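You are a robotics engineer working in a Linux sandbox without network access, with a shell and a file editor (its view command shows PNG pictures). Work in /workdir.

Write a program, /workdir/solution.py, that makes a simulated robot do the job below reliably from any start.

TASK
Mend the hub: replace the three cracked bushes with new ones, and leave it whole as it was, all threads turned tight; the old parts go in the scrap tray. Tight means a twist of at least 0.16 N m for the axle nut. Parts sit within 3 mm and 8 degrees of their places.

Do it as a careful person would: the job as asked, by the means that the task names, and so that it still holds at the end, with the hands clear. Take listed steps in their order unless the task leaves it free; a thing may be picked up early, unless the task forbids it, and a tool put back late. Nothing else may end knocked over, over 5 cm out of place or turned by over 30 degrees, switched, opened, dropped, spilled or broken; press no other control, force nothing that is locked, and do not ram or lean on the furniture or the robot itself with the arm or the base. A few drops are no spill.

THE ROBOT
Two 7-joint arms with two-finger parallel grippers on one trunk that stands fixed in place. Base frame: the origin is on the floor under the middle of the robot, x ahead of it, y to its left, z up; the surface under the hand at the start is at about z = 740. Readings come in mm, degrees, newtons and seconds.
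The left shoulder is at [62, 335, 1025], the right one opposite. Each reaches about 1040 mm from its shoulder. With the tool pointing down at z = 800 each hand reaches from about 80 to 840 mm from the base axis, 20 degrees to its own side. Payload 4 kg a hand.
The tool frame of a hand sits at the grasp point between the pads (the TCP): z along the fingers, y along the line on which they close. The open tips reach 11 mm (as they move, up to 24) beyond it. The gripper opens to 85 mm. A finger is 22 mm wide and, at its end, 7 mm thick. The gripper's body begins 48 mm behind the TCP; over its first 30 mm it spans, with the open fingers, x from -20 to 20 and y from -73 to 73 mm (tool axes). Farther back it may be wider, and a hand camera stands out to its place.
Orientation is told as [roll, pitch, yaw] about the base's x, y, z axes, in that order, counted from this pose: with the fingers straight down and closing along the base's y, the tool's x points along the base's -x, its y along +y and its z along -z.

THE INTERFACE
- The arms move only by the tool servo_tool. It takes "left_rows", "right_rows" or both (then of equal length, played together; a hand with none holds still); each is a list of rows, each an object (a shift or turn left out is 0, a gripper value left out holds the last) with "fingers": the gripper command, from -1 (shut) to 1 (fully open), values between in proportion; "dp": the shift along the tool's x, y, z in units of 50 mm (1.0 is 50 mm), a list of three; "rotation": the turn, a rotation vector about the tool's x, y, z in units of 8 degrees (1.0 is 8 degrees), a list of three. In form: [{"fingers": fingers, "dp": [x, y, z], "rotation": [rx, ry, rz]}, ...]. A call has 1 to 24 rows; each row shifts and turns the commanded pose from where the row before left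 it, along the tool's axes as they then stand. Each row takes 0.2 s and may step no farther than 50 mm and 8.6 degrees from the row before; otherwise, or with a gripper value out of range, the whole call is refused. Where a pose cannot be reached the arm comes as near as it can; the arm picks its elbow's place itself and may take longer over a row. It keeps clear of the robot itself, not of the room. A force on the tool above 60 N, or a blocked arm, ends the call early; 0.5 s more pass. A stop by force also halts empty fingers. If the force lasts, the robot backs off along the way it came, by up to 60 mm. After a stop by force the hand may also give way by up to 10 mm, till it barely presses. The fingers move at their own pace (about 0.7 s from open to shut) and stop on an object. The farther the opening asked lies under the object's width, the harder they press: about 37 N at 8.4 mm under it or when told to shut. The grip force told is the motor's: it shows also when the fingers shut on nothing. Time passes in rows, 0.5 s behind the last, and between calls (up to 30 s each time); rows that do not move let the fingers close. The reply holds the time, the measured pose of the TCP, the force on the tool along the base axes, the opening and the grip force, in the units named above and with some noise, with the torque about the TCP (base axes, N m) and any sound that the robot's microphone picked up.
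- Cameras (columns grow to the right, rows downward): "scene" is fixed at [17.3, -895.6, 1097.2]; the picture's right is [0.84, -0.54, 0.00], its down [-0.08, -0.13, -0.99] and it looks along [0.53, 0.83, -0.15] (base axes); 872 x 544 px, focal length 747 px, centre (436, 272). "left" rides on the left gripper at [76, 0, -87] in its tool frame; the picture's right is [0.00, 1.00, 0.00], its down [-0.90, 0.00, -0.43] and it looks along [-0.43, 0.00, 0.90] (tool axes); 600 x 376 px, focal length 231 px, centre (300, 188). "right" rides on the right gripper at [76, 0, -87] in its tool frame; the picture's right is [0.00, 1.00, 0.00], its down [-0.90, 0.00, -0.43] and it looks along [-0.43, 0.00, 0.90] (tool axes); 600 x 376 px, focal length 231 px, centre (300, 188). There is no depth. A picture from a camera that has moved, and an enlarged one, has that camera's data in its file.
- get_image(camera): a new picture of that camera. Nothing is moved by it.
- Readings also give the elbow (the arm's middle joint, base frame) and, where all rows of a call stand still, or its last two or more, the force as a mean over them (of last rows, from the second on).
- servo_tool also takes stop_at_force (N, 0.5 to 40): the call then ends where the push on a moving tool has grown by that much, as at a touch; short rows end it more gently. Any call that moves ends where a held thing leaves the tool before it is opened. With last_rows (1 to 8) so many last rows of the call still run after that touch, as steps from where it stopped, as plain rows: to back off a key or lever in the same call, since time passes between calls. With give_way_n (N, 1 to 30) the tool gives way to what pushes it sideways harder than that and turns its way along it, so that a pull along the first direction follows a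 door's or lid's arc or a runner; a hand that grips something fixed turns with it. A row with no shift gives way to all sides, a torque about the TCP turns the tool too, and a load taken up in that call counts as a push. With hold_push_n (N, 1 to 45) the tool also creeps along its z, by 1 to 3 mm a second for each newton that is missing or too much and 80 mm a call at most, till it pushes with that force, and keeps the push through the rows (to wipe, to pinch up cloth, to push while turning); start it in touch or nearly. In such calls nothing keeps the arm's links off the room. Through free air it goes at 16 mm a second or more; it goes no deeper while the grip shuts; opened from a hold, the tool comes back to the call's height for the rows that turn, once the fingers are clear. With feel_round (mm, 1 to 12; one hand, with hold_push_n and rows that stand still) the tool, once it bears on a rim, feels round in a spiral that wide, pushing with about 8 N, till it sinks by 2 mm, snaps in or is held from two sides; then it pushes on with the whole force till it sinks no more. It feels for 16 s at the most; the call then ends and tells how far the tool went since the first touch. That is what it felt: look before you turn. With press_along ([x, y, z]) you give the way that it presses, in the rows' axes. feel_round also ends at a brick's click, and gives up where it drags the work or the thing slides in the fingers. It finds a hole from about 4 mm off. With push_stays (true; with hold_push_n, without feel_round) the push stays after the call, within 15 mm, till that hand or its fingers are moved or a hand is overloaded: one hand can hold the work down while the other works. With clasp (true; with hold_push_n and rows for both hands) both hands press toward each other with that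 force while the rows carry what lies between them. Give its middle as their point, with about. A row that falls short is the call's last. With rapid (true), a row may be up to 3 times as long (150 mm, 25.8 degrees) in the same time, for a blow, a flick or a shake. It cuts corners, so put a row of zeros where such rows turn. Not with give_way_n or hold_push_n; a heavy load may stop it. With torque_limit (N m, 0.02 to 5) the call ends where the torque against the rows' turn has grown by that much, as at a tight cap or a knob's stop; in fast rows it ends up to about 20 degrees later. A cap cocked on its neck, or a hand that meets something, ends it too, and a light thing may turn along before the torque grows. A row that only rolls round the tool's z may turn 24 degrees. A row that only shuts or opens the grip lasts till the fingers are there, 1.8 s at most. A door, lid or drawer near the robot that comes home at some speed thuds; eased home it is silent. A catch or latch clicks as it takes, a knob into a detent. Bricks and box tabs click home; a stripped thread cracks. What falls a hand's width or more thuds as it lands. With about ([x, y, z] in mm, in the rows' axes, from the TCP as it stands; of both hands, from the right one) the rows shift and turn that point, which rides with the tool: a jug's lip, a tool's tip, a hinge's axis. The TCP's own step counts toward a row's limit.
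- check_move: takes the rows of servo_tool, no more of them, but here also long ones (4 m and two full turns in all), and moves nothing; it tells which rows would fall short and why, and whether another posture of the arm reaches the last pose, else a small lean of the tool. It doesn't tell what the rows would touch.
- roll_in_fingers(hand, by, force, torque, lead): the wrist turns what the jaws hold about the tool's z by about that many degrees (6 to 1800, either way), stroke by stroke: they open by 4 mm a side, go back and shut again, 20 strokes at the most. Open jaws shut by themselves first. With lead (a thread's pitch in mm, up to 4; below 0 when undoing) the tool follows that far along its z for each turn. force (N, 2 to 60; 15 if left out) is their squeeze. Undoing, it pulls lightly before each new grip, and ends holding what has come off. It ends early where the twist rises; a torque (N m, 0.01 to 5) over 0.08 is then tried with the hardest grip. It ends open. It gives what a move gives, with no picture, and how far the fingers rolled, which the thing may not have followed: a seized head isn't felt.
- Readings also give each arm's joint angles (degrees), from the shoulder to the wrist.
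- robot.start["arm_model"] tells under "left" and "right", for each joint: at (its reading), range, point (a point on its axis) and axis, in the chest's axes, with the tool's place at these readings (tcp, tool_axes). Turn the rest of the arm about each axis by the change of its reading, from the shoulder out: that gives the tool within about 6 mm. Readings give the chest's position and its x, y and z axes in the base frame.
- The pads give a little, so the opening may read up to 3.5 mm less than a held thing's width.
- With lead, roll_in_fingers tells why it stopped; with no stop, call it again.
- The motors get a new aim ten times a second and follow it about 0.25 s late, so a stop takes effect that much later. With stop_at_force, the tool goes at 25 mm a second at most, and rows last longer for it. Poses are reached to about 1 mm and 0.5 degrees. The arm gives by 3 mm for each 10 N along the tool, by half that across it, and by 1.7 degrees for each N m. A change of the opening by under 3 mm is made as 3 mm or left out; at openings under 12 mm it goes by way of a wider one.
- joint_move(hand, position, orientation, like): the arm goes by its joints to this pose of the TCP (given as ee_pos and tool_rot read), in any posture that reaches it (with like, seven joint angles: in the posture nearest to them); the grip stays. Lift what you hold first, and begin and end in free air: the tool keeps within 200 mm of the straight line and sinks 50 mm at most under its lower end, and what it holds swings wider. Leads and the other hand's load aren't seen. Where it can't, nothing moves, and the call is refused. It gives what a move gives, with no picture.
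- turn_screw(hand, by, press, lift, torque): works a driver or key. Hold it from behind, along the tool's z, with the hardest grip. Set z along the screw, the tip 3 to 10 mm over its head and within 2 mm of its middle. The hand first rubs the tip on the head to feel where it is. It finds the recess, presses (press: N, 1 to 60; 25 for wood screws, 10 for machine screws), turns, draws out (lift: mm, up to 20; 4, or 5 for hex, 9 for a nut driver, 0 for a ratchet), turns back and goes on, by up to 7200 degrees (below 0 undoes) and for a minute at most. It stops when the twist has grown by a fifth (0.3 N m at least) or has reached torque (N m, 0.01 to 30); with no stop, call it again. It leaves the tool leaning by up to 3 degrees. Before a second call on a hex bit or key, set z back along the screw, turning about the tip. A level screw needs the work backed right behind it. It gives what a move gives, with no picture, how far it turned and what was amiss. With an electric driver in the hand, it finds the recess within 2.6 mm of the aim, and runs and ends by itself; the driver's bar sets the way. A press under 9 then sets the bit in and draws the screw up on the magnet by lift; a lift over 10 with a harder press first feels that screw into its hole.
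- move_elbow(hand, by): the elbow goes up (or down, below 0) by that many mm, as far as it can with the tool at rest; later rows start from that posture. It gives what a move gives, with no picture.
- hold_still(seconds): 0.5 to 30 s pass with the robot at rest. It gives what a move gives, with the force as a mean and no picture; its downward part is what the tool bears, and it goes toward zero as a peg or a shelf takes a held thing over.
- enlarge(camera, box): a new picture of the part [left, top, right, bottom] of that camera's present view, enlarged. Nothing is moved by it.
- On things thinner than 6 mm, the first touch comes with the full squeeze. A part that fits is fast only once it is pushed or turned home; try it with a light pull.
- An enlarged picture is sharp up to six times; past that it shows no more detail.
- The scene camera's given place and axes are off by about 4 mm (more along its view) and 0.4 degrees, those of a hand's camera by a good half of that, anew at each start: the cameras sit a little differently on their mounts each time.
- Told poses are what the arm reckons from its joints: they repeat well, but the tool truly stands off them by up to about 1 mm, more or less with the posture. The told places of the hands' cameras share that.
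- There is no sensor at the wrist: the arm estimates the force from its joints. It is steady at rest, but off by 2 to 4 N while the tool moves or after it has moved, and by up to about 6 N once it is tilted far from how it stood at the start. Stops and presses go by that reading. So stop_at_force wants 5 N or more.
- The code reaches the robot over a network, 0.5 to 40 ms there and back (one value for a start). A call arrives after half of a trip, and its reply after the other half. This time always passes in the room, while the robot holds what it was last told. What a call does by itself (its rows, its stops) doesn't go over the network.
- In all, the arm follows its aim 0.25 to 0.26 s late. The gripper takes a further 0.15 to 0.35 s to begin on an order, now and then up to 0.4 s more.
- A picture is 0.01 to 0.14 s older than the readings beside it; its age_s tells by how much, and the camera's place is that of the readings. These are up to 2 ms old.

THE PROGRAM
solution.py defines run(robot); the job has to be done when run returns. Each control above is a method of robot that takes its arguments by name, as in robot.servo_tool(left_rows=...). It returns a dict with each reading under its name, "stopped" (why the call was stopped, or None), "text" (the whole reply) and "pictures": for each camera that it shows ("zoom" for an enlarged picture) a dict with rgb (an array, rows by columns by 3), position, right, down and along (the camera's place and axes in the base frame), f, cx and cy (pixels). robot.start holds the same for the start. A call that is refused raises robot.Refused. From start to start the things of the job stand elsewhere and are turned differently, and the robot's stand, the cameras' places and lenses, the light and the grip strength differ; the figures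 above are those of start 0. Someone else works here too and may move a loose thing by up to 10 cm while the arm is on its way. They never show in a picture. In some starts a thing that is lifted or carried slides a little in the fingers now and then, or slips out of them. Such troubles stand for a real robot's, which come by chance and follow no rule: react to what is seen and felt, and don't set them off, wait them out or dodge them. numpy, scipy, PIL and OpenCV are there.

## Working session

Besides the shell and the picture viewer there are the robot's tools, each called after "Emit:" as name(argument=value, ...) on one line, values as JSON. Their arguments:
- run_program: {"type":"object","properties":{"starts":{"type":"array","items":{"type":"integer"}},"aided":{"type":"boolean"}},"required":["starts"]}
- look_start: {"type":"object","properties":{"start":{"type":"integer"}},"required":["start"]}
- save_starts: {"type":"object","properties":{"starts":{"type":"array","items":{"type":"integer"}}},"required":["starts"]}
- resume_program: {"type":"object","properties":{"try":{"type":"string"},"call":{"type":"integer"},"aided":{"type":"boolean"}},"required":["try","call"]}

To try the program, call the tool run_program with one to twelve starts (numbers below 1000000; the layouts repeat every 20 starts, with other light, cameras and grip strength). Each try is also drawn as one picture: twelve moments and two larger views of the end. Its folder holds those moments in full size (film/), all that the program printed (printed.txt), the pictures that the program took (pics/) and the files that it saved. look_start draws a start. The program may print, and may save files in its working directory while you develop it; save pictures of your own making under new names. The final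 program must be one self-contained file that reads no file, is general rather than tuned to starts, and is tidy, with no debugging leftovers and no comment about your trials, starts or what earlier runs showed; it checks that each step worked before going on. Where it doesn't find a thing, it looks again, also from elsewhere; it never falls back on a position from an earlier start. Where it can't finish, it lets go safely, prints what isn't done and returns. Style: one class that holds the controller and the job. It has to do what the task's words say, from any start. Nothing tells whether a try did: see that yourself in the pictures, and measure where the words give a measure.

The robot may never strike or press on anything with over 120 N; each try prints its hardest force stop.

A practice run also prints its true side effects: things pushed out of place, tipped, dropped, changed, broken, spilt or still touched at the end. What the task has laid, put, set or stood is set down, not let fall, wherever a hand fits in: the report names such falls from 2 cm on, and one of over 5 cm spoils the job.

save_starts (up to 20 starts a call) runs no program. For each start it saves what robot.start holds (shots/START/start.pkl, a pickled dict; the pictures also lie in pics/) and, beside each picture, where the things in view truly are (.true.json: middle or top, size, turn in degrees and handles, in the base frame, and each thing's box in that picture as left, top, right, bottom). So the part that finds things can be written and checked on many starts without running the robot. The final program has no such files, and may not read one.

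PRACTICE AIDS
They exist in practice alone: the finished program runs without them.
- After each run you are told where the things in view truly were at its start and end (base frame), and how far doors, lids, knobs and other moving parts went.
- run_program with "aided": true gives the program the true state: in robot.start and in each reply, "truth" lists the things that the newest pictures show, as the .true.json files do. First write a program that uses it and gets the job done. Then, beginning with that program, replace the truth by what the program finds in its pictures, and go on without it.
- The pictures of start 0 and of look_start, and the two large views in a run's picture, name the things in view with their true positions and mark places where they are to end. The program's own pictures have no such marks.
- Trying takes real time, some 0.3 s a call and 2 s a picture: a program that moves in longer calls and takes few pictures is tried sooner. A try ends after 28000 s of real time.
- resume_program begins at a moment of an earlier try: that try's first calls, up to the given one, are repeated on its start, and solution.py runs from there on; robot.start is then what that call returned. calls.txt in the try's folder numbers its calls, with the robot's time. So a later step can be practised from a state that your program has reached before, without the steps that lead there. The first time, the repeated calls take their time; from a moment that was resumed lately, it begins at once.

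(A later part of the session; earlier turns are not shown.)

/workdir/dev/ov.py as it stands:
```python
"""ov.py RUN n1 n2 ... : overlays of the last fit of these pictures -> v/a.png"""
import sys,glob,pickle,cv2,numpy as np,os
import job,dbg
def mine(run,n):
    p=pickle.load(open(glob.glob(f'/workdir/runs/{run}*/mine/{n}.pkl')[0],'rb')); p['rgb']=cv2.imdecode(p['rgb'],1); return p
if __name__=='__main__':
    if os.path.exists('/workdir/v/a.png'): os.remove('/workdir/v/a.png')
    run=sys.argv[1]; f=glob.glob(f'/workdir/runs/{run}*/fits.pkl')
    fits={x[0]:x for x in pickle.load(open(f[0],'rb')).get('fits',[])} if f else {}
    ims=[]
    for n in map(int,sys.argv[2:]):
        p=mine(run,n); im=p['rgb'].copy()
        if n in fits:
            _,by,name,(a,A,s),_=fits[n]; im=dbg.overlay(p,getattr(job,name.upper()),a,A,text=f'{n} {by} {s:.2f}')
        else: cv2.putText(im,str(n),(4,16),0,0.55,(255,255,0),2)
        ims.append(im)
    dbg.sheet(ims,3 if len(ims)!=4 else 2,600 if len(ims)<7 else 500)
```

```bash
cd /workdir/dev; sed -n 420,790p job.py
```

```text
        for start, end in zip((self.aim, *poses), poses):
            count = max(np.linalg.norm((end - start)[:3]) / step, np.abs(end - start)[3:].sum() / 7, 1)
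            way += list(np.linspace(start, end, int(np.ceil(count - 1e-6)) + 1)[1:])
        fingers = {} if opening is None or opening == self.opening else {"fingers": float(opening / 42.5 - 1)}
        self.opening = opening or self.opening
        for stretch in np.array_split(way, (len(way) + 23) // 24):
            rows = []
            for self.aim in stretch:
                tcp, turn = self.commanded
                self.commanded = self.aim[:3], tool_turn(self.aim)
                rows.append({"dp": (turn.T @ (self.aim[:3] - tcp) / 50).tolist(),
                             "rotation": (rotation_vector(turn.T @ self.commanded[1]) / 8).tolist(), **fingers})
            if self.play(rows, **limits):
                self.aim[2] = self.commanded[0][2] = self.tool()[0][2]
                return True
        return False

    def settle(self, *poses, **more):
        """A move in free air, after which the measured pose corrects the reckoning of the commanded one."""
        self.move(*poses, **more)
        (tcp, turn), (told_tcp, told_turn) = self.commanded, self.tool()
        self.commanded = (tcp + told_tcp) / 2, turn @ turned(rotation_vector(turn.T @ told_turn), 0.5)

    def grip(self, opening):
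        self.opening = opening
        self.play([{"fingers": float(opening / 42.5 - 1)}])

    def roll(self, by, first=(), **limits):
        """Turn the upright hand about its axis, after some first rows; True if the twist ended the turn."""
        count = int(abs(by) / 23.5) + 1
        if self.play([*first, *[{"rotation": [0, 0, float(-by / count / 8)]}] * count], **limits):
            self.take_stock()
            return True
        self.aim = self.aim + (0, 0, 0, by, 0)
        self.commanded = self.commanded[0], self.commanded[1] @ turned(Z, -by)
        return False

    def picture(self, place=None, reach=None):
        """A picture of the hand's camera: whole, or enlarged to show what is within reach of a place."""
        tcp, turn = self.tool()
        if place is None:
            picture = self.robot.get_image(camera="right")["pictures"]["right"]
        else:
            camera = {**self.lens, **{k: turn @ v + tcp * (k == "position") for k, v in self.camera.items()}}
            size = 2 * np.array([camera["cx"], camera["cy"]])
            depth = max((place - camera["position"]) @ camera["along"], 50)
            part = size * np.clip(reach * camera["f"] / depth / camera["cy"], 1 / 6, 1)
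            corner = np.clip(project(camera, place) - part / 2, 0, size - part)
            box = np.round([*corner, *(corner + part)]).astype(int).tolist()
            picture = self.robot.enlarge(camera="right", box=box)["pictures"]["zoom"]
        return {**picture, "position": picture["position"] + turn @ self.mount_error}

    # Room for the hand

    def surfaces(self, skip=None):
        """What a part can lie on, besides the table."""
        prisms = [prism(self.board, BOARD_TOP, half=(160, 280)), prism(self.hub, PLATE_TOP, half=(75, 75)),
                  prism(self.hub, HUB_TOP, radius=71)]
        if self.tray.place is not None:
            prisms.append(prism(self.tray, TRAY_FLOOR, half=(63, 48)))
        if self.carrier in self.known_parts(skip):
            prisms.append(prism(self.carrier, self.carrier.place[2] + 3.2, radius=75))
        return prisms

    def known_parts(self, skip=None):
        return [part for part in self.parts if part.place is not None and part is not skip and part is not self.held]

    def obstacles(self, skip=None):
        """All that the hand has to stay out of, with the card that leans behind the board."""
        prisms = self.surfaces(skip) + self.blocked
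        prisms += [prism(self.hub, AXLE_TOP, radius=7), prism(self.hub, 760, (-140, -13), (27, 11))]
        prisms += [prism(self.board, TABLE_TOP + 1.8 * (d + 5), (320 + d, 0), (150, 330)) for d in range(0, 150, 10)]
        if self.tray.place is not None:
            for side in (1, -1):
                prisms += [prism(self.tray, 783, (63.5 * side, 0), (1.5, 50)), prism(self.tray, 783, (0, 48.5 * side), (65, 1.5))]
        for part in self.known_parts(skip):
            if part.shape is CARRIER:
                prisms += [prism(part, part.place[2] + 9, at, radius=7) for at in around(40.8, 4, 45)]
                prisms.append(prism(part, part.place[2] + 24, radius=22))
            else:
                radius = part.shape.radius * (1 + 0.4 * np.sin(np.radians(tilt(part.turn))))
                prisms.append(prism(part, part.place[2] + extent(part.shape, part.turn, 1), radius=radius))
        return np.array(prisms)

    def basket_zone(self):
        """Where the washing basket may stand; the hand enters it only when it has to, and then feeling its way."""
        return np.array([prism(self.board, 845, (80, 485), (240, 150)), prism(self.board, 880, (80, 525), (240, 150))])

    def outline(self, opening):
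        """Points of the hand and of what it holds, in tool axes."""
        if not self.held:
            return hand_points(opening)
        offset, turn = self.held.hold
        shape = self.held.shape
        rims = np.concatenate([ring(shape.radius, z)[:, 0] for z in np.linspace(-0.5, 0.5, 3) * shape.height])
        return np.vstack([hand_points(opening), offset + rims @ turn.T])

    def wrist(self, pose):
        """Where the wrist is in this pose, counted from the shoulder."""
        return pose[:3] - WRIST_LENGTH * tool_turn(pose)[:, 2] - self.shoulders["right"]

    def reaches(self, pose):
        bearing = self.bearing(pose[:3])
        spans = np.linalg.norm([self.wrist(pose), self.wrist(pose + 2 * HOVER * UP)], axis=1)
        return bearing - 340 <= pose[3] <= bearing - 20 and WRIST_RANGE[0] < spans.min() and spans.max() < WRIST_RANGE[1]

    def roomiest(self, poses, outline, target=None):
        """Of these poses one that the arm reaches with room to spare, the first one's lean and a free view of the target."""
        obstacles, basket, enough = self.obstacles(target), self.basket_zone(), 12

        def room(points, prisms):
            tall = prisms[prisms[:, 6] > points[:, 2].min()]
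            return np.where(points[:, 2:] < tall[:, 6], gaps(points, tall), enough).min(initial=enough)

        def worth(spare):
            return min(3 * spare - 8, spare / 2 + 2)

        def cost(pose):
            return 0.5 * abs(pose[4] - poses[0][4]) + 0.005 * abs(pose[3] - self.aim[3])

        best, best_rating = None, -np.inf
        for pose in sorted(filter(self.reaches, poses), key=cost):
            if worth(enough) - cost(pose) <= best_rating:
                break
            turn = tool_turn(pose)
            points = pose[:3] + outline @ turn.T
            spare = room(points, obstacles)
            rating = worth(spare) - cost(pose) - 0.3 * (enough - room(points, basket))
            if target:
                camera = pose[:3] + turn @ self.camera["position"] + HOVER * Z
                sight = np.linspace(camera, target.place + Z * target.shape.height / 2, 25)[:-4]
                rating -= 4 * (room(sight, obstacles) < 8)
            if spare > 0 and rating > best_rating:
                best, best_rating = pose, rating
        return best

    def within_reach(self, pose):
        """The pose, shifted toward or away from the shoulder as far as the arm needs it."""
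        wrist = self.wrist(pose)
        span = np.sqrt(np.clip(wrist @ wrist, *np.square(WRIST_RANGE)) - wrist[2] ** 2)
        return pose + np.pad(wrist[:2] * (span / np.linalg.norm(wrist[:2]) - 1), (0, 3))

    def arch(self, goal, opening):
        """The lowest way to over a pose that clears everything, loose things out of their known places included."""
        change = np.abs(goal - self.aim)
        way = np.linspace(self.aim, goal, int(max(apart(goal, self.aim) / 28, change[3:].sum() / 6.5)) + 2)
        prisms = np.vstack([self.obstacles(), self.basket_zone()])
        outline = self.outline(max(opening or 0, self.reading["right_width"]))
        for _ in range(3):
            for k, pose in enumerate(way):
                pose[:] = self.within_reach(pose) if 0 < k < len(way) - 1 else pose
                points = pose[:3] + outline @ tool_turn(pose).T
                ground = np.where(gaps(points, prisms) < 20, prisms[:, 6], BOARD_TOP + 32).max(1)
                pose[2] += max((ground + 12 - points[:, 2]).max(), 0)
            for _ in range(len(way) ** 2):
                way[1:-1, 2] = np.maximum(way[1:-1, 2], (way[:-2, 2] + way[2:, 2]) / 2)
        return way

    def travel(self, goal, opening=None):
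        """Go to a pose: over everything if it is far, and feeling the way down to it."""
        change = np.abs(goal - self.aim)
        if change.max() < 0.1 and opening in (None, self.opening):
            return
        near = apart(goal, self.aim) < 12 and change[3:].sum() < 10
        way = [self.aim, goal + max(self.aim[2] - 12 - goal[2], 0) * UP] if near else self.arch(goal, opening)
        if way[0][2] > self.aim[2] + 3:
            self.move(way[0], opening=opening)
        self.settle(*way[1:], opening=opening)
        if way[-1][2] > goal[2] and self.move(goal, step=5, stop_at_force=10):
            self.move(way[-1])
            raise Obstructed("the hand met something on its way down")

    # Finding things

    def overlook(self, shift=(0, 0)):
        """Hold the camera high over the hub, or lower and to one side of it."""
        middle = self.hub.place[:2] if self.hub else np.array([540, -100])
        pose = np.array([0, 0, 0, -180, 13.0])
        pose[:3] = (*(middle + shift), 1120 if any(shift) else 1170) - tool_turn(pose) @ self.camera["position"]
        (self.travel if self.hub else self.settle)(self.within_reach(pose), opening=None if self.held else 85)

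    def find_hub(self):
        """The board narrows the search for the carrier, whose grey steel also shows the camera's colour cast."""
        for shift in VIEWPOINTS:
            self.overlook(shift)
            picture = self.picture()
            place, turn, _ = fit(picture, BOARD, np.array([500, -100, BOARD_TOP - 6.0]), LEVEL, [180 * X, 230 * Y], [15 * Z])
            supports = place + grid(np.arange(-100, 121, 3), np.arange(-220, 221, 3), [74]) @ turn.T
            hub, pins, likeness = fit(picture, CARRIER, *spot(picture, CARRIER, supports, 1)[0][:2], [2 * X, 2 * Y], [45 * Z])
            place, turn, score = fit(picture, BOARD, np.array([hub[0] - 25, hub[1], place[2]]), turn, [10 * X, 10 * Y], [8 * Z])
            if likeness > 0.33 and score > 0.5:
                self.board, self.hub = Thing("board", BOARD, place, turn), Thing("hub", None, hub, turn)
                self.carrier.turn, self.colour_cast = pins, rustiness(picture, CARRIER, hub, pins)
                for part in self.stack:
                    part.place = self.seat(part.shape)
                return
        raise RuntimeError("the hub is not to be seen")

    def find_tray(self):
        for shift in VIEWPOINTS:
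            self.overlook(shift)
            picture = self.picture()
            points = self.board.place + grid(np.arange(-240, 161, 4), np.arange(-380, 341, 4), [24]) @ self.board.turn.T
            red, green, blue = sample(picture, picture["rgb"], points).T.astype(float)
            points = points[(red > 2.2 * green) & (red > 2 * blue) & (np.abs(points - self.hub.place)[:, :2].max(1) > 90)]
            if len(points) > 200:
                guess = np.array([*np.median(points, 0)[:2], BOARD_TOP + TRAY.height / 2])
                place, turn, score = fit(picture, TRAY, guess, LEVEL, [30 * X, 30 * Y], [90 * Z])
                if score > 0.7:
                    return self.shift_tray(place, turn)
        raise RuntimeError("the scrap tray is not to be seen")

    def shift_tray(self, place, turn):
        """Note where the tray now stands; what lies in it has gone along."""
        spin = turned(Z, wrapped(heading(turn[:, 0]) - heading(self.tray.turn[:, 0]), 180))
        for part in filter(self.in_tray, self.known_parts()):
            part.place, part.turn = place + spin @ (part.place - self.tray.place), spin @ part.turn
        self.tray.place, self.tray.turn = place, spin @ self.tray.turn

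    def tray_stands(self):
        """Whether the tray, seen from close by, is still where it was."""
        place, turn, score = fit(self.picture(), TRAY, self.tray.place, self.tray.turn, [6 * X, 6 * Y], [4 * Z])
        if score > 0.42:
            self.shift_tray(place, turn)
        return score > 0.42

    def in_tray(self, thing):
        return self.tray.place is not None and (np.abs((thing.place - self.tray.place) @ self.tray.turn) < (55, 40, 12)).all()

    def sightings(self, thing, shift=(0, 0)):
        """Where one viewpoint shows things of this kind besides the known ones, as (place, turn, score), the best first."""
        self.overlook(shift)
        shape, surfaces, prisms, candidates = thing.shape, np.array(self.surfaces(thing)), self.obstacles(thing), []
        for cell in self.board.place + (grid((-92, 96), (-265, 0, 265), [6]) + (shift[0] / 2, shift[1], 0)) @ self.board.turn.T:
            picture = self.picture(cell, 105 + shape.radius)
            supports = cell + grid(np.arange(-95, 96, 2.5), np.arange(-133, 135, 2.5), [0]) @ self.board.turn.T
            supports[:, 2] = np.where(gaps(supports, surfaces) < 0, surfaces[:, 6], TABLE_TOP).max(1)
            middles = supports + Z * shape.height / 2
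            in_view = has_edges(picture, middles, shape.radius)
            for distance in (0, 12, 25, 45, 70, 100):
                sight = middles + distance * directions(picture["position"] - middles)
                in_view &= ((gaps(sight, prisms) > 3) | (prisms[:, 6] < sight[:, 2:])).all(1)
            if in_view.any():
                candidates += [s for s in spot(picture, shape, supports[in_view], 6) if self.right_kind(thing, picture, *s[:2])]
        found = [self.measure(thing, place, turn) for place, turn, score in distinct(candidates)[:8] if score > 0.3]
        return distinct(filter(None, found))

    def right_kind(self, thing, picture, place, turn):
        """Cracked bushes look rusty; all other parts but the brass collar are grey."""
        rusty = rustiness(picture, thing.shape, place, turn) > self.colour_cast + 0.13
        return thing.shape is COLLAR or rusty == thing.cracked

    def measure(self, thing, place, turn):
        """The (place, turn, score) of a thing from an enlarged picture; None if it isn't near this place."""
        shape, reach, captive = thing.shape, 10 + thing.shape.radius // 8, self.captive(place)
        picture = self.picture(place, 1.2 * shape.radius + reach)
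        spin = [(30 if shape is NUT else 10) * Z] if shape.symmetry or lying(turn) else []
        found = fit(picture, shape, place, turn, [X, Y, reach * Z] if captive else [reach * X, reach * Y], spin)[:2]
        score, enough = match(picture, shape, *found, 1.5, True)[0], 0.38 if thing.cracked or shape is COLLAR and captive else 0.52
        if score < (enough if captive else 0.72) or askew(turn):
            *free, likeness = fit_freely(picture, shape, place, reach)
            if likeness > max(score + 0.05, enough + 0.1):
                found, score = free, likeness
        if score > enough and self.right_kind(thing, picture, *found) and not self.shows_other(thing, picture, found[0]):
            return *found, score

    def shows_other(self, thing, picture, place):
        """Whether what the picture shows at this place is one of the other small parts."""
        ray = directions(place - picture["position"])
        offsets = [part.place - place for part in self.known_parts(thing)
                   if part is not self.carrier and apart(part.place, self.hub.place) > 7]
        return any(np.linalg.norm(np.cross(offset, ray)) < 10 and abs(offset @ ray) < 35 for offset in offsets)

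    def hover_over(self, thing):
        """Stand over a thing, ready to grasp it if there is room, and measure it; False if it is not there."""
        for rise in (0, 30, 70):
            pose = self.grasp_pose(thing, rise)
            if pose is not None:
                self.travel(pose + HOVER * UP, opening=thing.shape.width + 12)
                found = self.measure(thing, thing.place, thing.turn)
                if found:
                    thing.place, thing.turn, _ = found
                return bool(found)
        return False

    def confirm(self, thing, sightings):
        """Look closely at one sighting after the other; True once one is the thing."""
        for thing.place, thing.turn, *_ in sightings:
            with suppress(Obstructed):
                if self.hover_over(thing):
                    return True
        thing.place = None
        return False

    def locate(self, thing):
        """Find a thing on the seat for which it was bound, where it was last, or anywhere else; end hovering over it."""
        guesses = [(thing.seat, LEVEL), (thing.place, thing.turn)]
        if thing.place is not None and self.captive(thing.place):
            guesses.reverse()
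        if self.confirm(thing, [guess for guess in guesses if guess[0] is not None]):
            return
        self.find_tray()
        if not any(self.confirm(thing, self.sightings(thing, shift)[:3]) for shift in VIEWPOINTS):
            raise RuntimeError(f"the {thing.name} is not to be found")

    def calibrate(self):
        """See the nut from three sides: what turns with the hand in these measures is the camera's mounting error."""
        pose = np.array([*self.hub.place[:2], AXLE_TOP + 45, self.bearing(self.hub.place) - 300, 0])
        self.travel(pose, opening=50)
        self.nut.place = self.seat(NUT)
        equations, measures = [], []
        for by in (0, 120, 120):
            self.roll(by)
            picture = self.picture(self.nut.place, 24)
            place, turn, _ = fit(picture, NUT, self.nut.place, self.nut.turn, [10 * X, 10 * Y], [30 * Z])
            ray = directions(place - picture["position"])
            place, self.nut.turn, score = fit(picture, NUT, place, turn, [X, Y, 7 * ray], [2 * Z])
            if score < 0.5:
                raise RuntimeError("the nut is not to be seen on the axle")
            equations.append(np.c_[X, Y, -self.tool()[1]])
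            measures.append(place - SEAT_HEIGHT["nut"] * Z)
        solution = np.linalg.lstsq(np.vstack(equations), np.concatenate(measures), rcond=None)[0]
        if np.abs(np.vstack(equations) @ solution - np.concatenate(measures)).max() > 1.2:
            raise RuntimeError("the views of the nut disagree")
        self.hub.place[:2] = solution[:2]
        self.mount_error += solution[2:]
        for part in self.stack:
            part.place = self.seat(part.shape)

    def seat(self, shape, offset=(0, 0)):
        return np.array([*(self.hub.place[:2] + offset), SEAT_HEIGHT[shape.name]])

    # Handling

    def grasp_pose(self, thing, rise=0):
        """A pose from which to grip a thing, or None. What is not upright is taken leaning, so that it can be stood up."""
        shape, axis, captive = thing.shape, thing.turn[:, 2], self.captive(thing.place)
        tipped = lying(thing.turn) or askew(thing.turn)

        def pose(lean, yaw, aside):
            turn = tool_turn((0, 0, 0, yaw, lean))
            if tipped:
                near_end = -axis * np.sign(np.round(axis @ turn[:, 2], 1))
                contact, beyond = thing.place + near_end * shape.height * (0.15 + 0.12 * abs(axis[2])), 4.5
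            else:
                depth = min(shape.depth * (1 + (abs(lean) > 20)), shape.height + 2.5 * captive - 0.5)
                contact = thing.place + Z * (shape.height - depth) / 2
                beyond = (depth / 2 - 11 * abs(turn[2, 0])) / -turn[2, 2]
            return np.array([*(contact + turn @ (aside, 0, beyond - tip_reach(shape.width)) + rise * Z), yaw, lean])

        if tipped:
            first, either_end = heading(-axis), lying(thing.turn) and shape.walls
            wanted = max(-tilt(thing.turn), -30) + np.array([0, -5, 10, 20, 30, 45, 60])
            choices = [(wanted, 180 if either_end else 360), ((0, 15, -15, 30, -30, 45, 55), 90 if either_end else 180)]
        else:
            first = heading(thing.turn[:, 1]) - 90 if shape.symmetry else self.aim[3]
            wanted = (-30,) if axis[2] < 0 else (0,) if shape is NUT and captive else (0, 8, -8, 16, -16, 28, -28)
            choices = [(leans, shape.symmetry or 15) for leans in (wanted, (0, 16, 28, 40, 52))]
        for (leans, step), asides in zip(choices, ([0], [0, 5, -5])):
            poses = [pose(*choice) for choice in grid(leans, first + np.arange(-720, 361, step), asides)]
            best = self.roomiest(poses, hand_points(shape.width + 12), thing)
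            if best is not None:
                return best

    def captive(self, place):
        """Whether a part at this place is on the axle or in a pocket, where it can only move up and down."""
        return place[2] > HUB_TOP - 5 and apart([self.hub.place, *self.pockets], place).min() < 7

    def reach_for(self, thing):
        """From hovering over a thing, bring the open fingers down around it."""
        pose = self.grasp_pose(thing)
```

```bash
cd /workdir/dev; sed -n 790,1160p job.py
```

```text
        pose = self.grasp_pose(thing)
        if pose is None:
            raise RuntimeError(f"there is no room to grasp the {thing.name}")
        self.travel(pose + HOVER * UP)
        loose = not self.captive(thing.place)
        if self.move(pose + 6 * UP, step=5, stop_at_force=8):
            tcp, turn = self.tool()
            for side in (1, -1) * loose:
                tip = tcp + turn @ (0, side * (self.opening / 2 + 5), tip_reach(self.opening))
                self.blocked.append(prism(Thing("spot", place=tip), tip[2], radius=2))
            raise Obstructed(f"the fingers met something over the {thing.name}")
        flat = thing.shape is WASHER and loose
        if self.move(pose - 4 * flat * UP, step=2, stop_at_force=6) and flat:
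            self.move(self.aim + 1.5 * UP)

    def pick_up(self, thing):
        self.reach_for(thing)
        self.grip(0)
        self.take(thing)
        if not self.span() - 3.5 < self.reading["right_width"] < 2 * thing.shape.radius + 3:
            self.held = None
            self.grip(thing.shape.width + 12)
            raise RuntimeError(f"the fingers missed the {thing.name}")
        self.move(self.aim + HOVER * UP, step=20)

    def take(self, thing):
        """Note that the fingers hold this thing, and how: they have centred it and squared its axis to them."""
        tcp, turn = self.tool()
        axis = turn.T @ thing.turn[:, 2]
        squared = directions(axis * (Y if abs(axis[1]) > 0.7 else X + Z))
        squaring = Rotation.from_rotvec(np.cross(axis, squared)).as_matrix()
        self.held, thing.hold = thing, (turn.T @ (thing.place - tcp) * (X + Z), squaring @ turn.T @ thing.turn)

    def span(self):
        """How wide the held part is between the fingers, which may hold it by its ends."""
        return self.held.shape.height if abs(self.held.hold[1][1, 2]) > 0.7 else self.held.shape.width

    def held_pose(self):
        tcp, turn = self.tool()
        return tcp + turn @ self.held.hold[0], turn @ self.held.hold[1]

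    def gauge(self):
        """Measure how the held part sits in the fingers; False if it has moved out of recognition."""
        shape, (place, turn), (tcp, axes) = self.held.shape, self.held_pose(), self.tool()
        picture = self.picture(place, 1.2 * shape.radius + 9)
        closing, fits = axes[:, 1], []
        beside_pads = np.abs(np.abs(shape.edges[:, 0] @ turn.T @ closing) - self.span() / 2 - 3.5) > 4.5
        shape = shape._replace(edges=shape.edges[beside_pads])
        for pitch in (0, 30, -30, 60, -60, 90):
            pivot = tcp + axes[:, 2] * (tip_reach(shape.width) - shape.depth / 2)
            found = pivot + turned(closing, pitch) @ (place - pivot), turned(closing, pitch) @ turn
            for slide, swing in ((7, 15), (0.5, 5)):
                axis = found[1][:, 2]
                top = found[0] + axis * shape.height / 2 * np.sign((picture["position"] - found[0]) @ axis)
                ray = directions(top - picture["position"])
                found = fit(picture, shape, *found[:2], [slide * np.cross(ray, closing), 0.4 * closing, 5 * ray],
                            [swing * closing] + [3 * axis] * (self.held is self.carrier), top)
            fits.append(found)
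            if found[2] > 0.6:
                break
        place, turn, score = max(fits, key=lambda f: f[2])
        if score > 0.45:
            self.held.hold = axes.T @ (place - tcp), axes.T @ turn
        return score > 0.45

    def carrying(self, place, yaw):
        """The pose that holds the part at this place, as nearly upright as the hand can lean."""
        offset, turn = self.held.hold
        lean = np.degrees(np.arctan2(turn[0, 2], -turn[2, 2]))
        lean = wrapped(lean - 60) + 60 if self.held.shape.symmetry else wrapped(lean - 35, 180) + 35
        pose = np.array([0, 0, 0, yaw, np.clip(lean, -30, 55) if abs(turn[1, 2]) < 0.7 else 0])
        pose[:3] = place - tool_turn(pose) @ offset
        return pose

    def release(self, level):
        """Let go of the held part, which then rests with its underside at this level."""
        thing, (place, turn), self.held = self.held, self.held_pose(), None
        thing.turn = self.at_rest(thing.shape, turn)
        thing.place = np.array([*place[:2], level - extent(thing.shape, thing.turn, -1)])
        self.grip(thing.shape.width + 12)
        self.move(self.aim + HOVER * UP, step=20)

    def resting_pose(self, spots, level):
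        """A pose that rests the held part on the first of these spots where there is room."""
        width = self.held.shape.width
        for place in spots[:60]:
            poses = [self.carrying(place, yaw) for yaw in self.aim[3] + np.arange(-330, 331, 15)]
            lowest = (poses[0][:3] + self.outline(width) @ tool_turn(poses[0]).T)[:, 2].min()
            pose = self.roomiest([pose + (level + 0.1 - lowest) * UP for pose in poses], self.outline(width + 12))
            if pose is not None:
                return pose
        raise RuntimeError(f"there is no free spot for the {self.held.name}")

    def set_down(self, spots, level):
        """Lower the held part onto one of the spots till it touches, and let go."""
        self.travel(self.resting_pose(spots, level) + HOVER * UP)
        leeway = 7 if self.gauge() else 25
        pose = self.resting_pose(spots, level)
        self.travel(pose + HOVER * UP)
        self.move(pose + 8 * UP, step=5, stop_at_force=8) or self.move(pose - 6 * UP, step=1.5, stop_at_force=6)
        if self.aim[2] > pose[2] + leeway:
            self.blocked.append(prism(Thing("spot", place=self.held_pose()[0]), level + 28, radius=self.held.shape.radius))
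            self.move(self.aim + HOVER * UP, step=20)
            raise Obstructed(f"something is in the way of the {self.held.name}")
        self.release(level)

    def at_rest(self, shape, turn):
        """The turn into which a part settles when it is let go."""
        if lying(turn):
            return turned(Z, heading(turn[:, 2])) @ turned(Y, 90)
        return turned(Z, heading(turn[:, 1]) - 90) @ turned(Y, 180 * (shape is NUT and turn[2, 2] < 0))

    def free_spots(self, shape):
        """Spots of the board for a part, the best first: roomy, on the right arm's side and within its easy reach."""
        kept_free = [prism(self.hub, HUB_TOP, radius=112 - shape.radius / 2)]
        if shape is not CARRIER and self.captive(self.carrier.place):
            kept_free += [prism(Thing("spot", place=place), HUB_TOP, radius=CARRIER.radius) for place in self.free_spots(CARRIER)[:1]]
        prisms = np.vstack([self.obstacles(), *kept_free])
        x, y = np.array([160, 280]) - min(shape.radius + 14, 58)
        spots = self.board.place + grid(np.arange(-x, x, 12), np.arange(-y, y, 12), [0]) @ self.board.turn.T
        free = gaps(spots, prisms[prisms[:, 6] > BOARD_TOP]).min(1) - shape.radius
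        awkward = np.maximum(np.abs(apart(spots, self.shoulders["right"]) - 505) - 135, 0)
        wish = self.hub.place + self.board.turn @ ((50, -200, 0) if shape is CARRIER else (-150, -110, 0))
        order = np.argsort(apart(spots, wish) + 10 * awkward - 10 * np.minimum(free, 30))
        return spots[order][free[order] > 8]

    def lay_on_board(self):
        self.set_down(self.free_spots(self.held.shape), BOARD_TOP)

    def lay_in_tray(self):
        def spots():
            prisms = self.obstacles()
            places = self.tray.place + grid((-36, 36, 0, -18, 18), (0, 22, -22), [0]) @ self.tray.turn.T
            return places[gaps(places, prisms[prisms[:, 6] > TRAY_FLOOR]).min(1) > BUSH.radius + 4]

        self.travel(self.resting_pose(spots(), TRAY_FLOOR) + 2 * HOVER * UP)
        if not self.tray_stands():
            self.find_tray()
        self.set_down(spots(), TRAY_FLOOR)

    def seating_pose(self, seat):
        """A pose that holds the part upright on its seat, or None."""
        shape, yaws = self.held.shape, self.aim[3] + np.arange(-330, 331, 15)
        if shape is CARRIER:
            pins = (tool_turn(self.carrying(seat, 0)) @ self.held.hold[1])[:, 0]
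            yaws = heading(self.pockets[0] - self.hub.place) - 45 - heading(pins) + np.arange(-720, 361, 90)
        poses = [self.carrying(seat, yaw) for yaw in yaws]
        if abs(poses[0][4]) > 20 or lying(tool_turn(poses[0]) @ self.held.hold[1]):
            return None
        return self.roomiest(poses, hand_points(shape.width + 12) - 3 * Z)

    def insert(self, seat):
        """Bring the held part down onto its seat; False if it first needs a new grip."""
        shape = self.held.shape
        clear = (HUB_TOP if shape is BUSH else AXLE_TOP) + shape.height / 2 + 4 - seat[2]
        pose = self.seating_pose(seat)
        for nudge in ((0, 0), (0, 0), *around(1.4, 4), *around(2.6, 3, 30)):
            if pose is None:
                return False
            self.held.seat = seat
            self.travel(pose + (clear + 10) * UP)
            pose = self.seating_pose(seat + (*nudge, 0)) if self.gauge() else None
            if pose is None:
                return False
            self.travel(pose + (clear + 3) * UP)
            self.settle(pose + clear * UP)
            self.move(pose - 4 * UP, step=1.5, stop_at_force=6)
            if shape is NUT or self.held_pose()[0][2] > seat[2] + 3.5 and shape is not WASHER:
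                self.play([{"dp": [0, 0, 0]}] * 2, hold_push_n=8, feel_round=3.5, press_along=(-self.tool()[1][2]).tolist())
                self.take_stock()
            if self.held_pose()[0][2] < seat[2] + 3.5:
                return True
            self.move(self.aim + (pose[2] + clear + 10 - self.aim[2]) * UP, step=10)
        return False

    def bring(self, thing, arrived, deliver):
        """Look for a thing, pick it up and deliver it, till it is seen to have arrived."""
        for _ in range(5):
            if self.held is not thing:
                self.locate(thing)
                if arrived(thing):
                    return
                self.pick_up(thing)
            deliver()
        raise RuntimeError(f"the {thing.name} doesn't get to its place")

    def put_aside(self, thing):
        self.bring(thing, lambda part: apart(part.place, self.hub.place) > 75 + part.shape.radius, self.lay_on_board)

    def scrap(self, bush):
        def arrived(_):
            if self.in_tray(bush) and not self.tray_stands():
                seen = bush.place
                self.find_tray()
                bush.place = seen
            return self.in_tray(bush)

        self.bring(bush, arrived, self.lay_in_tray)

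    def mount(self, thing, seat):
        """Put a part on its seat; one that lies, or sits badly in the fingers, is first stood on a free spot."""
        def deliver():
            if self.insert(seat):
                self.release(seat[2] - thing.shape.height / 2)
            else:
                self.lay_on_board()

        self.bring(thing, lambda part: apart(part.place, seat) < 7 and self.captive(part.place) and part.place[2] < seat[2] + 2.5, deliver)

    # The nut

    def stroke(self, opening, rise, by, **limits):
        """Set the fingers, shift the hand upward and turn it; True if the twist ended the turn."""
        self.opening = opening
        self.aim = self.aim + rise * UP
        self.commanded = self.commanded[0] + rise * Z, self.commanded[1]
        return self.roll(by, [{"fingers": float(opening / 42.5 - 1)}, {"dp": [0, 0, float(-rise / 50)]}], **limits)

    def wind_back(self, rise, sense):
        """With open fingers, go to the nut's flats from which the longest stroke in this sense can be made."""
        limit = self.bearing(self.hub.place) - 180 - 160 * sense
        self.stroke(NUT.width + 12, rise, sense * -60 * np.floor(sense * (self.aim[3] - limit) / 60 + 1e-6))
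        return limit + 320 * sense - self.aim[3]

    def undo_nut(self):
        """Turn the nut off, trying it with a light pull once it should be free."""
        if self.held:
            return
        self.locate(self.nut)
        if not self.captive(self.nut.place):
            return
        self.reach_for(self.nut)
        for _ in range(12):
            by = self.wind_back(0, 1)
            lead = THREAD_PITCH * by / 360
            self.stroke(0, lead, by)
            if abs(self.reading["right_width"] - NUT.width) > 2:
                break
            self.nut.place = np.minimum(self.nut.place + Z * lead, (np.inf, np.inf, THREAD_START + 0.1))
            self.nut.turn = turned(Z, self.aim[3])
            if self.nut.place[2] > THREAD_START:
                start = self.aim
                self.take(self.nut)
                if not self.move(start + 9 * UP, step=1.5, stop_at_force=8):
                    return self.move(self.aim + 20 * UP, step=20)
                self.held = None
                self.move(start)
        self.grip(NUT.width + 12)
        raise RuntimeError("the nut doesn't come off")

    def do_up_nut(self):
        """Run the nut down with long strokes, tighten it to the torque twice over and see that it bears on the washer."""
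        self.mount(self.nut, np.array([*self.hub.place[:2], THREAD_START]))
        self.reach_for(self.nut)
        push = 0
        for _ in range(10):
            by, push = self.wind_back(push, -1), 1
            if self.stroke(0, THREAD_PITCH * by / 360 - push, by, torque_limit=0.25):
                break
        reached = 0
        for _ in range(5):
            self.reading = self.robot.roll_in_fingers(hand="right", by=720, lead=THREAD_PITCH, torque=NUT_TORQUE)
            reached += "torque asked" in (self.reading["stopped"] or "")
            tight = reached == 2
            if tight:
                break
        self.take_stock()
        self.opening, self.nut.place = self.reading["right_width"], self.seat(NUT)
        self.move(self.aim + HOVER * UP, step=20)
        self.locate(self.nut)
        down = self.captive(self.nut.place) and self.nut.place[2] < SEAT_HEIGHT["nut"] + 2
        if tight and not down:
            self.undo_nut()
        if not (tight and down):
            raise RuntimeError("the nut is not tight on the washer")

    # The job

    def survey(self):
        self.unfold("left", (280, 500, 1100), 90)
        self.unfold("right", (420, -150, 1090), -180)
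        self.find_hub()
        self.find_tray()
        for spare, (place, turn, score) in zip(self.spares, self.sightings(self.spares[0])):
            if score > 0.6:
                spare.place, spare.turn = place, turn

    def take_off_carrier(self):
        """The carrier tells whether the hub has crept, and its pins where the pockets are."""
        if not self.pockets:
            self.locate(self.carrier)
            self.hub.place[:2] += 0.6 * (self.carrier.place - self.hub.place)[:2]
            self.pockets = [self.seat(BUSH, at) for at in around(POCKET_CIRCLE, 4, 45 + heading(self.carrier.turn[:, 0]))]
        self.put_aside(self.carrier)

    def inspect_bushes(self):
        """Tell the three cracked bushes from the sound one by their rusty colour."""
        for yaw in (-180, -90, -270):
            pose = np.array([*self.hub.place[:2], 990, yaw, 15])
            self.travel(pose - np.pad(40 * tool_turn(pose)[:2, 0], (0, 3)), opening=85)
            picture = self.picture(self.seat(BUSH), 65)
            rust = np.array([rustiness(picture, BUSH, pocket, LEVEL) for pocket in self.pockets])
            cracked = rust > rust.min() + 0.08
            if cracked.sum() == 3:
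                for bush, bush.place, bush.cracked in zip(self.fitted, self.pockets, cracked):
                    bush.name = "cracked bush" if bush.cracked else "sound bush"
                return
        raise RuntimeError("the cracked bushes can't be told from the sound one")

    def replace_bush(self, number):
        pocket = [pocket for pocket, bush in zip(self.pockets, self.fitted) if bush.cracked][number]
        self.mount(self.spares[number], pocket)

    def scrap_bush(self, number):
        self.scrap([bush for bush in self.fitted if bush.cracked][number])

    def steps(self):
        """The job as (what it is called, the method, its arguments)."""
        return [("find the things", self.survey),
                ("measure the axle", self.calibrate),
                ("undo the nut", self.undo_nut),
                *[(f"lay the {part.name} aside", self.put_aside, part) for part in (self.nut, self.washer, self.collar)],
                ("take the carrier off", self.take_off_carrier),
                ("inspect the bushes", self.inspect_bushes),
                *[(f"scrap cracked bush {k + 1}", self.scrap_bush, k) for k in range(3)],
                *[(f"fit new bush {k + 1}", self.replace_bush, k) for k in range(3)],
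                *[(f"put the {part.name} back", self.put_back, part) for part in (self.carrier, self.collar, self.washer)],
                ("tighten the nut", self.do_up_nut),
                *[(f"see cracked bush {k + 1} in the tray", self.scrap_bush, k) for k in range(3)]]

    def put_back(self, part):
        self.mount(part, self.seat(part.shape))

    def recover(self):
        """After trouble, go on from where the hand is; an arm that fell short is first brought into a fresh posture."""
        self.take_stock()
        if self.cramped:
            self.cramped = False
            high = self.within_reach(self.aim + max(1010 - self.aim[2], 0) * UP)
            with suppress(RuntimeError):
                self.move(self.within_reach(self.aim + HOVER * UP), high)
            self.unfold("right", (420, -150, 1090), -180)

    def attempt(self, name, action, *arguments):
        """Carry out a step, beginning anew after trouble; True once it has worked."""
        self.blocked = []
        for again in range(6):
            try:
                if again:
                    self.recover()
                action(*arguments)
                return True
            except (RuntimeError, self.robot.Refused) as trouble:
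                print(f"Trying to {name}: {trouble}")
        return False

    def run(self):
        steps = self.steps()
        while steps and self.attempt(*steps[0]):
            steps.pop(0)
        if self.held and not self.attempt("let go", self.lay_on_board):
            print(f"The {self.held.name} is still in the fingers.")
        self.attempt("withdraw", self.overlook)
        print("Not done: " + "; ".join(step[0] for step in steps) if steps else "The hub is mended.")


def run(robot):
    HubRepair(robot).run()
```

```bash
cd /workdir/dev; cat tail.py; echo -------; cat inject.py; echo ------; cat ed.py; cat mk.sh; cat t17.py
```

```text
# ---- development harness
import pickle, time, sys, os
from types import SimpleNamespace
from PIL import Image as _Image
CFG = dict(stop=None, resume=None, skip=0)
exec(open('/workdir/dev/cfg.py').read())
_fit = fit
_out = open('dev.txt', 'w'); _print = print
def print(*a):
    _print(*a, file=_out); _out.flush()
    if str(a[0]).startswith(('Try', 'end', 'Not', 'The')): _print(*a, '#', LAST.get('n'))
LAST = {}
def _r(v, n=1): return np.round(np.asarray(v, float), n).tolist()
def fit(picture, shape, place, turn, *a):
    out = _fit(picture, shape, place, turn, *a)
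    if sys._getframe(1).f_code.co_name != 'fit_freely':
        tr = [t for t in picture.get('truth', []) if shape.name in t['name'] and 'centre' in t]
        note = ''
        if tr:
            t = min(tr, key=lambda t: np.linalg.norm(out[0] - t['centre']))
            note = f"| true-err {_r(out[0] - t['centre'])} tyaw {t['yaw']} ttilt {t['tilt']}"
        print(f"    fit#{picture.get('n')} {sys._getframe(1).f_code.co_name} {shape.name} {_r(out[0])} d {_r(out[0] - place)} yaw {heading(out[1][:, 1]) - 90:.1f} tilt {tilt(out[1]):.1f} score {out[2]:.2f} {note}")
        LAST.setdefault('fits', []).append((picture.get('n'), sys._getframe(1).f_code.co_name, shape.name, out, picture['position']))
    return out
_spot = spot
def spot(picture, shape, supports, count):
    out = _spot(picture, shape, supports, count)
    print(f"    spot#{picture.get('n')} {shape.name}", [(_r(p, 0), round(tilt(t)), round(float(s), 2), round(float(rustiness(picture, shape, p, t)), 2)) for p, t, s in out if s > 0.3])
    return out
class _Tap:
    def __init__(s, robot): s._r = robot; s.start = robot.start; s.Refused = robot.Refused; s.n = 0; s.rep = None; s.log = open('trace.txt', 'w')
    def __getattr__(s, name):
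        f = getattr(s._r, name)
        def call(**kw):
            rep = f(**kw); s.n += 1; s.rep = rep; LAST['n'] = s.n
            if 'right_ee_pos' in rep:
                s.log.write(f"{s.n} {name} {len(kw.get('right_rows', []))} {[(k, v) for k, v in kw.items() if k != 'right_rows']} t {rep['t']} p {rep['right_ee_pos']} r {rep['right_tool_rot']} F {rep['right_force']} w {rep['right_width']} J {np.round(rep['right_joint angles']).astype(int).tolist()} {(rep['stopped'] or '')[:110]} {[v for k, v in rep.items() if 'sound' in k or 'heard' in k] or ''}\n")
                s.log.flush()
            return rep
        return call
class Dev(HubRepair):
    def measure(self, thing, place, turn):
        out = super().measure(thing, place, turn); t = self.robot.rep.get('truth', []); t = t['things'] if isinstance(t, dict) else t
        tr = [x for x in t if thing.shape.name in x['name'] and 'centre' in x]; at = out[0] if out else place
        x = min(tr, key=lambda x: np.linalg.norm(at - x['centre'])) if tr else {'centre': [0, 0, 0], 'tilt': -1}
        print(f"      measure#{self.robot.n} {sys._getframe(1).f_code.co_name} {thing.name} {_r(at)}", f"tilt {tilt(out[1]):.0f} even {out[2]:.2f}" if out else 'NONE', f"| err {_r(at - x['centre'])} ttilt {x['tilt']}")
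        return out
    def gauge(self):
        a = self.held.hold; out = super().gauge(); b = self.held.hold
        print(f"      hold {_r(a[0])} pitch {np.degrees(np.arctan2(a[1][0, 2], -a[1][2, 2])):.1f} -> {_r(b[0])} pitch {np.degrees(np.arctan2(b[1][0, 2], -b[1][2, 2])):.1f}")
        return out
    def picture(self, *a):
        p = super().picture(*a); t = self.robot.rep.get('truth', [])
        p['truth'] = t['things'] if isinstance(t, dict) else t; p['n'] = self.robot.n
        os.makedirs('mine', exist_ok=True); pickle.dump({**p, 'rgb': cv2.imencode('.png', p['rgb'])[1], 'tool': self.tool(), 'by': sys._getframe(1).f_code.co_name}, open(f'mine/{p["n"]}.pkl', 'wb'))
        return p
    def move(self, *poses, **kw):
        out = super().move(*poses, **kw)
        self.robot.log.write(f"      {sys._getframe(1).f_code.co_name} goal {_r(poses[-1])} err {_r(self.tool()[0] - poses[-1][:3])} {_r(rotation_vector(self.tool()[1] @ tool_turn(poses[-1]).T))}\n")
        if out: print(f"    touch#{self.robot.n} in {sys._getframe(1).f_code.co_name} dz {self.aim[2] - poses[-1][2]:.1f} F {self.reading['right_force']}")
        return out
    def attempt(self, name, action, *args):
        k = LAST['k'] = LAST.get('k', -1) + 1
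        if k < CFG['skip']: return True
        state = {a: b for a, b in self.__dict__.items() if a != 'robot'}; state.update(n=self.robot.n, k=k)
        state['reading'] = {a: b for a, b in self.reading.items() if a != 'pictures'}
        with open(f'state{k}.pkl', 'wb') as f: _Pickler(f).dump(state)
        if k == CFG['stop']:
            if 'extra' in CFG: CFG['extra'](self)
            raise _Stop
        print(f"== {k} {name} call {self.robot.n} t {self.reading['t']} real {time.time() - LAST['t0']:.0f}")
        out = super().attempt(name, action, *args)
        if k == 1: print('  mount', _r(self.mount_error, 2), 'hub', _r(self.hub.place, 2))
        return out
class _Stop(Exception): pass
class _Pickler(pickle.Pickler):
    def persistent_id(s, o):
        if isinstance(o, Shape): return o.name.upper()
        if o is Thing: return 'Thing'
class _Unpickler(pickle.Unpickler):
    def persistent_load(s, n): return globals()[n]
def run(robot):
    LAST['t0'] = time.time()
    if CFG['resume']:
        job = Dev.__new__(Dev); job.robot = _Tap(robot)
        state = _Unpickler(open(CFG['resume'], 'rb')).load()
        job.robot.n = state.pop('n'); CFG['skip'] = state.pop('k')
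        job.__dict__.update(state)
        if 'patch' in CFG: CFG['patch'](job)
    else: job = Dev(_Tap(robot))
    try: job.run()
    except _Stop: pass
    finally:
        print(f"end call {job.robot.n} t {job.reading['t']} real {time.time() - LAST['t0']:.0f}")
        pickle.dump(LAST, open('fits.pkl', 'wb'))
Thing.__reduce__ = lambda s: (Thing, (s.name,), s.__dict__)
-------
# harness: parts slip out of the fingers at random moments of a carry
rng = np.random.default_rng()
CHANCE = CFG.get('chance', 0.3)
class Inject(Dev):
    slip_in = None; drops = 0
    def take(self, thing):
        super().take(thing)
        chance = CFG.get('carrier', CHANCE) if thing is self.carrier else CHANCE
        self.slip_in = int(rng.integers(0, 14)) if rng.random() < chance and LAST.get('dropped') != LAST['k'] else None
    def play(self, rows, **limits):
        if self.held and self.slip_in is not None and not limits:
            if self.slip_in < len(rows):
                k, self.slip_in = self.slip_in, None; LAST['dropped'] = LAST['k']
                wide = min(1.0, (self.held.shape.width + 10) / 42.5 - 1)
                self.robot.servo_tool(right_rows=[{**r, 'fingers': wide} if i >= k - 2 else r for i, r in enumerate(rows[:k + 2])])
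                self.reading = self.robot.servo_tool(right_rows=[{'fingers': -1}]); self.opening = 0
                lost, self.held = self.held, None
                print('  DROP', lost.name, _r(self.tool()[0]), 'width', self.reading['right_width'])
                raise RuntimeError(f"the {lost.name} left the fingers (injected)")
            self.slip_in -= len(rows)
        return super().play(rows, **limits)
    def replace_bush(self, number):
        if number == 0 and not LAST.get('probed'):
            LAST['probed'] = True
            for pocket in [p for p, b in zip(self.pockets, self.fitted) if b.cracked]:
                print('  EMPTY', self.hover_over(Thing('new bush', BUSH, pocket.copy())))
        super().replace_bush(number)
Dev = Inject
------
"""usage: from ed import *; rep(old,new); method(name,text); save()"""
import re
P='/workdir/dev/job.py'; S=[open(P).read()]
def rep(a,b,n=1):
    assert S[0].count(a)==n,(S[0].count(a),a); S[0]=S[0].replace(a,b)
def method(name,text,indent='    '):
    m=re.search(r'^'+indent+r'def '+name+r'\(.*?(?=^'+indent+r'(def |# )|^\S|\Z)',S[0],re.S|re.M) if indent else re.search(r'^def '+name+r'\(.*?(?=^\S|\Z)',S[0],re.S|re.M)
    assert m,name
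    S[0]=S[0][:m.start()]+(text.strip('\n')+('\n\n' if indent else '\n\n\n') if text else '')+S[0][m.end():]
def func(name,text): method(name,text,'')
def save(): open(P,'w').write(S[0].rstrip('\n')+'\n')
#!/bin/bash
cd /workdir; cat dev/job.py dev/$1 > solution.py; python3 -m py_compile solution.py && wc -l solution.py
"""crops of pictures that show a place: RUN lo hi (x,y,z) [half]"""
import ov,sys,glob,os,cv2,numpy as np
from job import *
def crops(run,lo,hi,place,half=45,count=6):
    tiles=[]; seen=[]
    for n in sorted(int(os.path.basename(f)[:-4]) for f in glob.glob(f'/workdir/runs/{run}/mine/*.pkl')):
        if lo<=n<=hi:
            p=ov.mine(run,n); u,v=project(p,np.array(place,float)).astype(int)
            key=(tuple(np.round(p['position']/20)),round(p['f']/300))
            if 20<u<580 and 20<v<356 and key not in seen and p['f']>400:
                seen.append(key); h=int(half*p['f']/np.linalg.norm(p['position']-place))
                im=cv2.copyMakeBorder(p['rgb'],h,h,h,h,0)[v:v+2*h,u:u+2*h]; im=cv2.resize(im,(280,280),interpolation=cv2.INTER_CUBIC).copy()
                cv2.putText(im,f'{run[9:]} {n}',(3,16),0,0.6,(255,255,0),2); tiles.append(im)
    return np.hstack((tiles+[np.zeros((280,280,3),np.uint8)]*count)[:count])
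if __name__=='__main__':
    cv2.imwrite('/workdir/v/a.png',np.vstack([crops(*eval(a)) for a in sys.argv[1:]])[...,::-1])
```

```bash
cd /workdir; cp dev/job.py dev/job_0430.py; cp dev/job.py solution.py; python3 -m py_compile solution.py && echo ok
```

```text
ok
```

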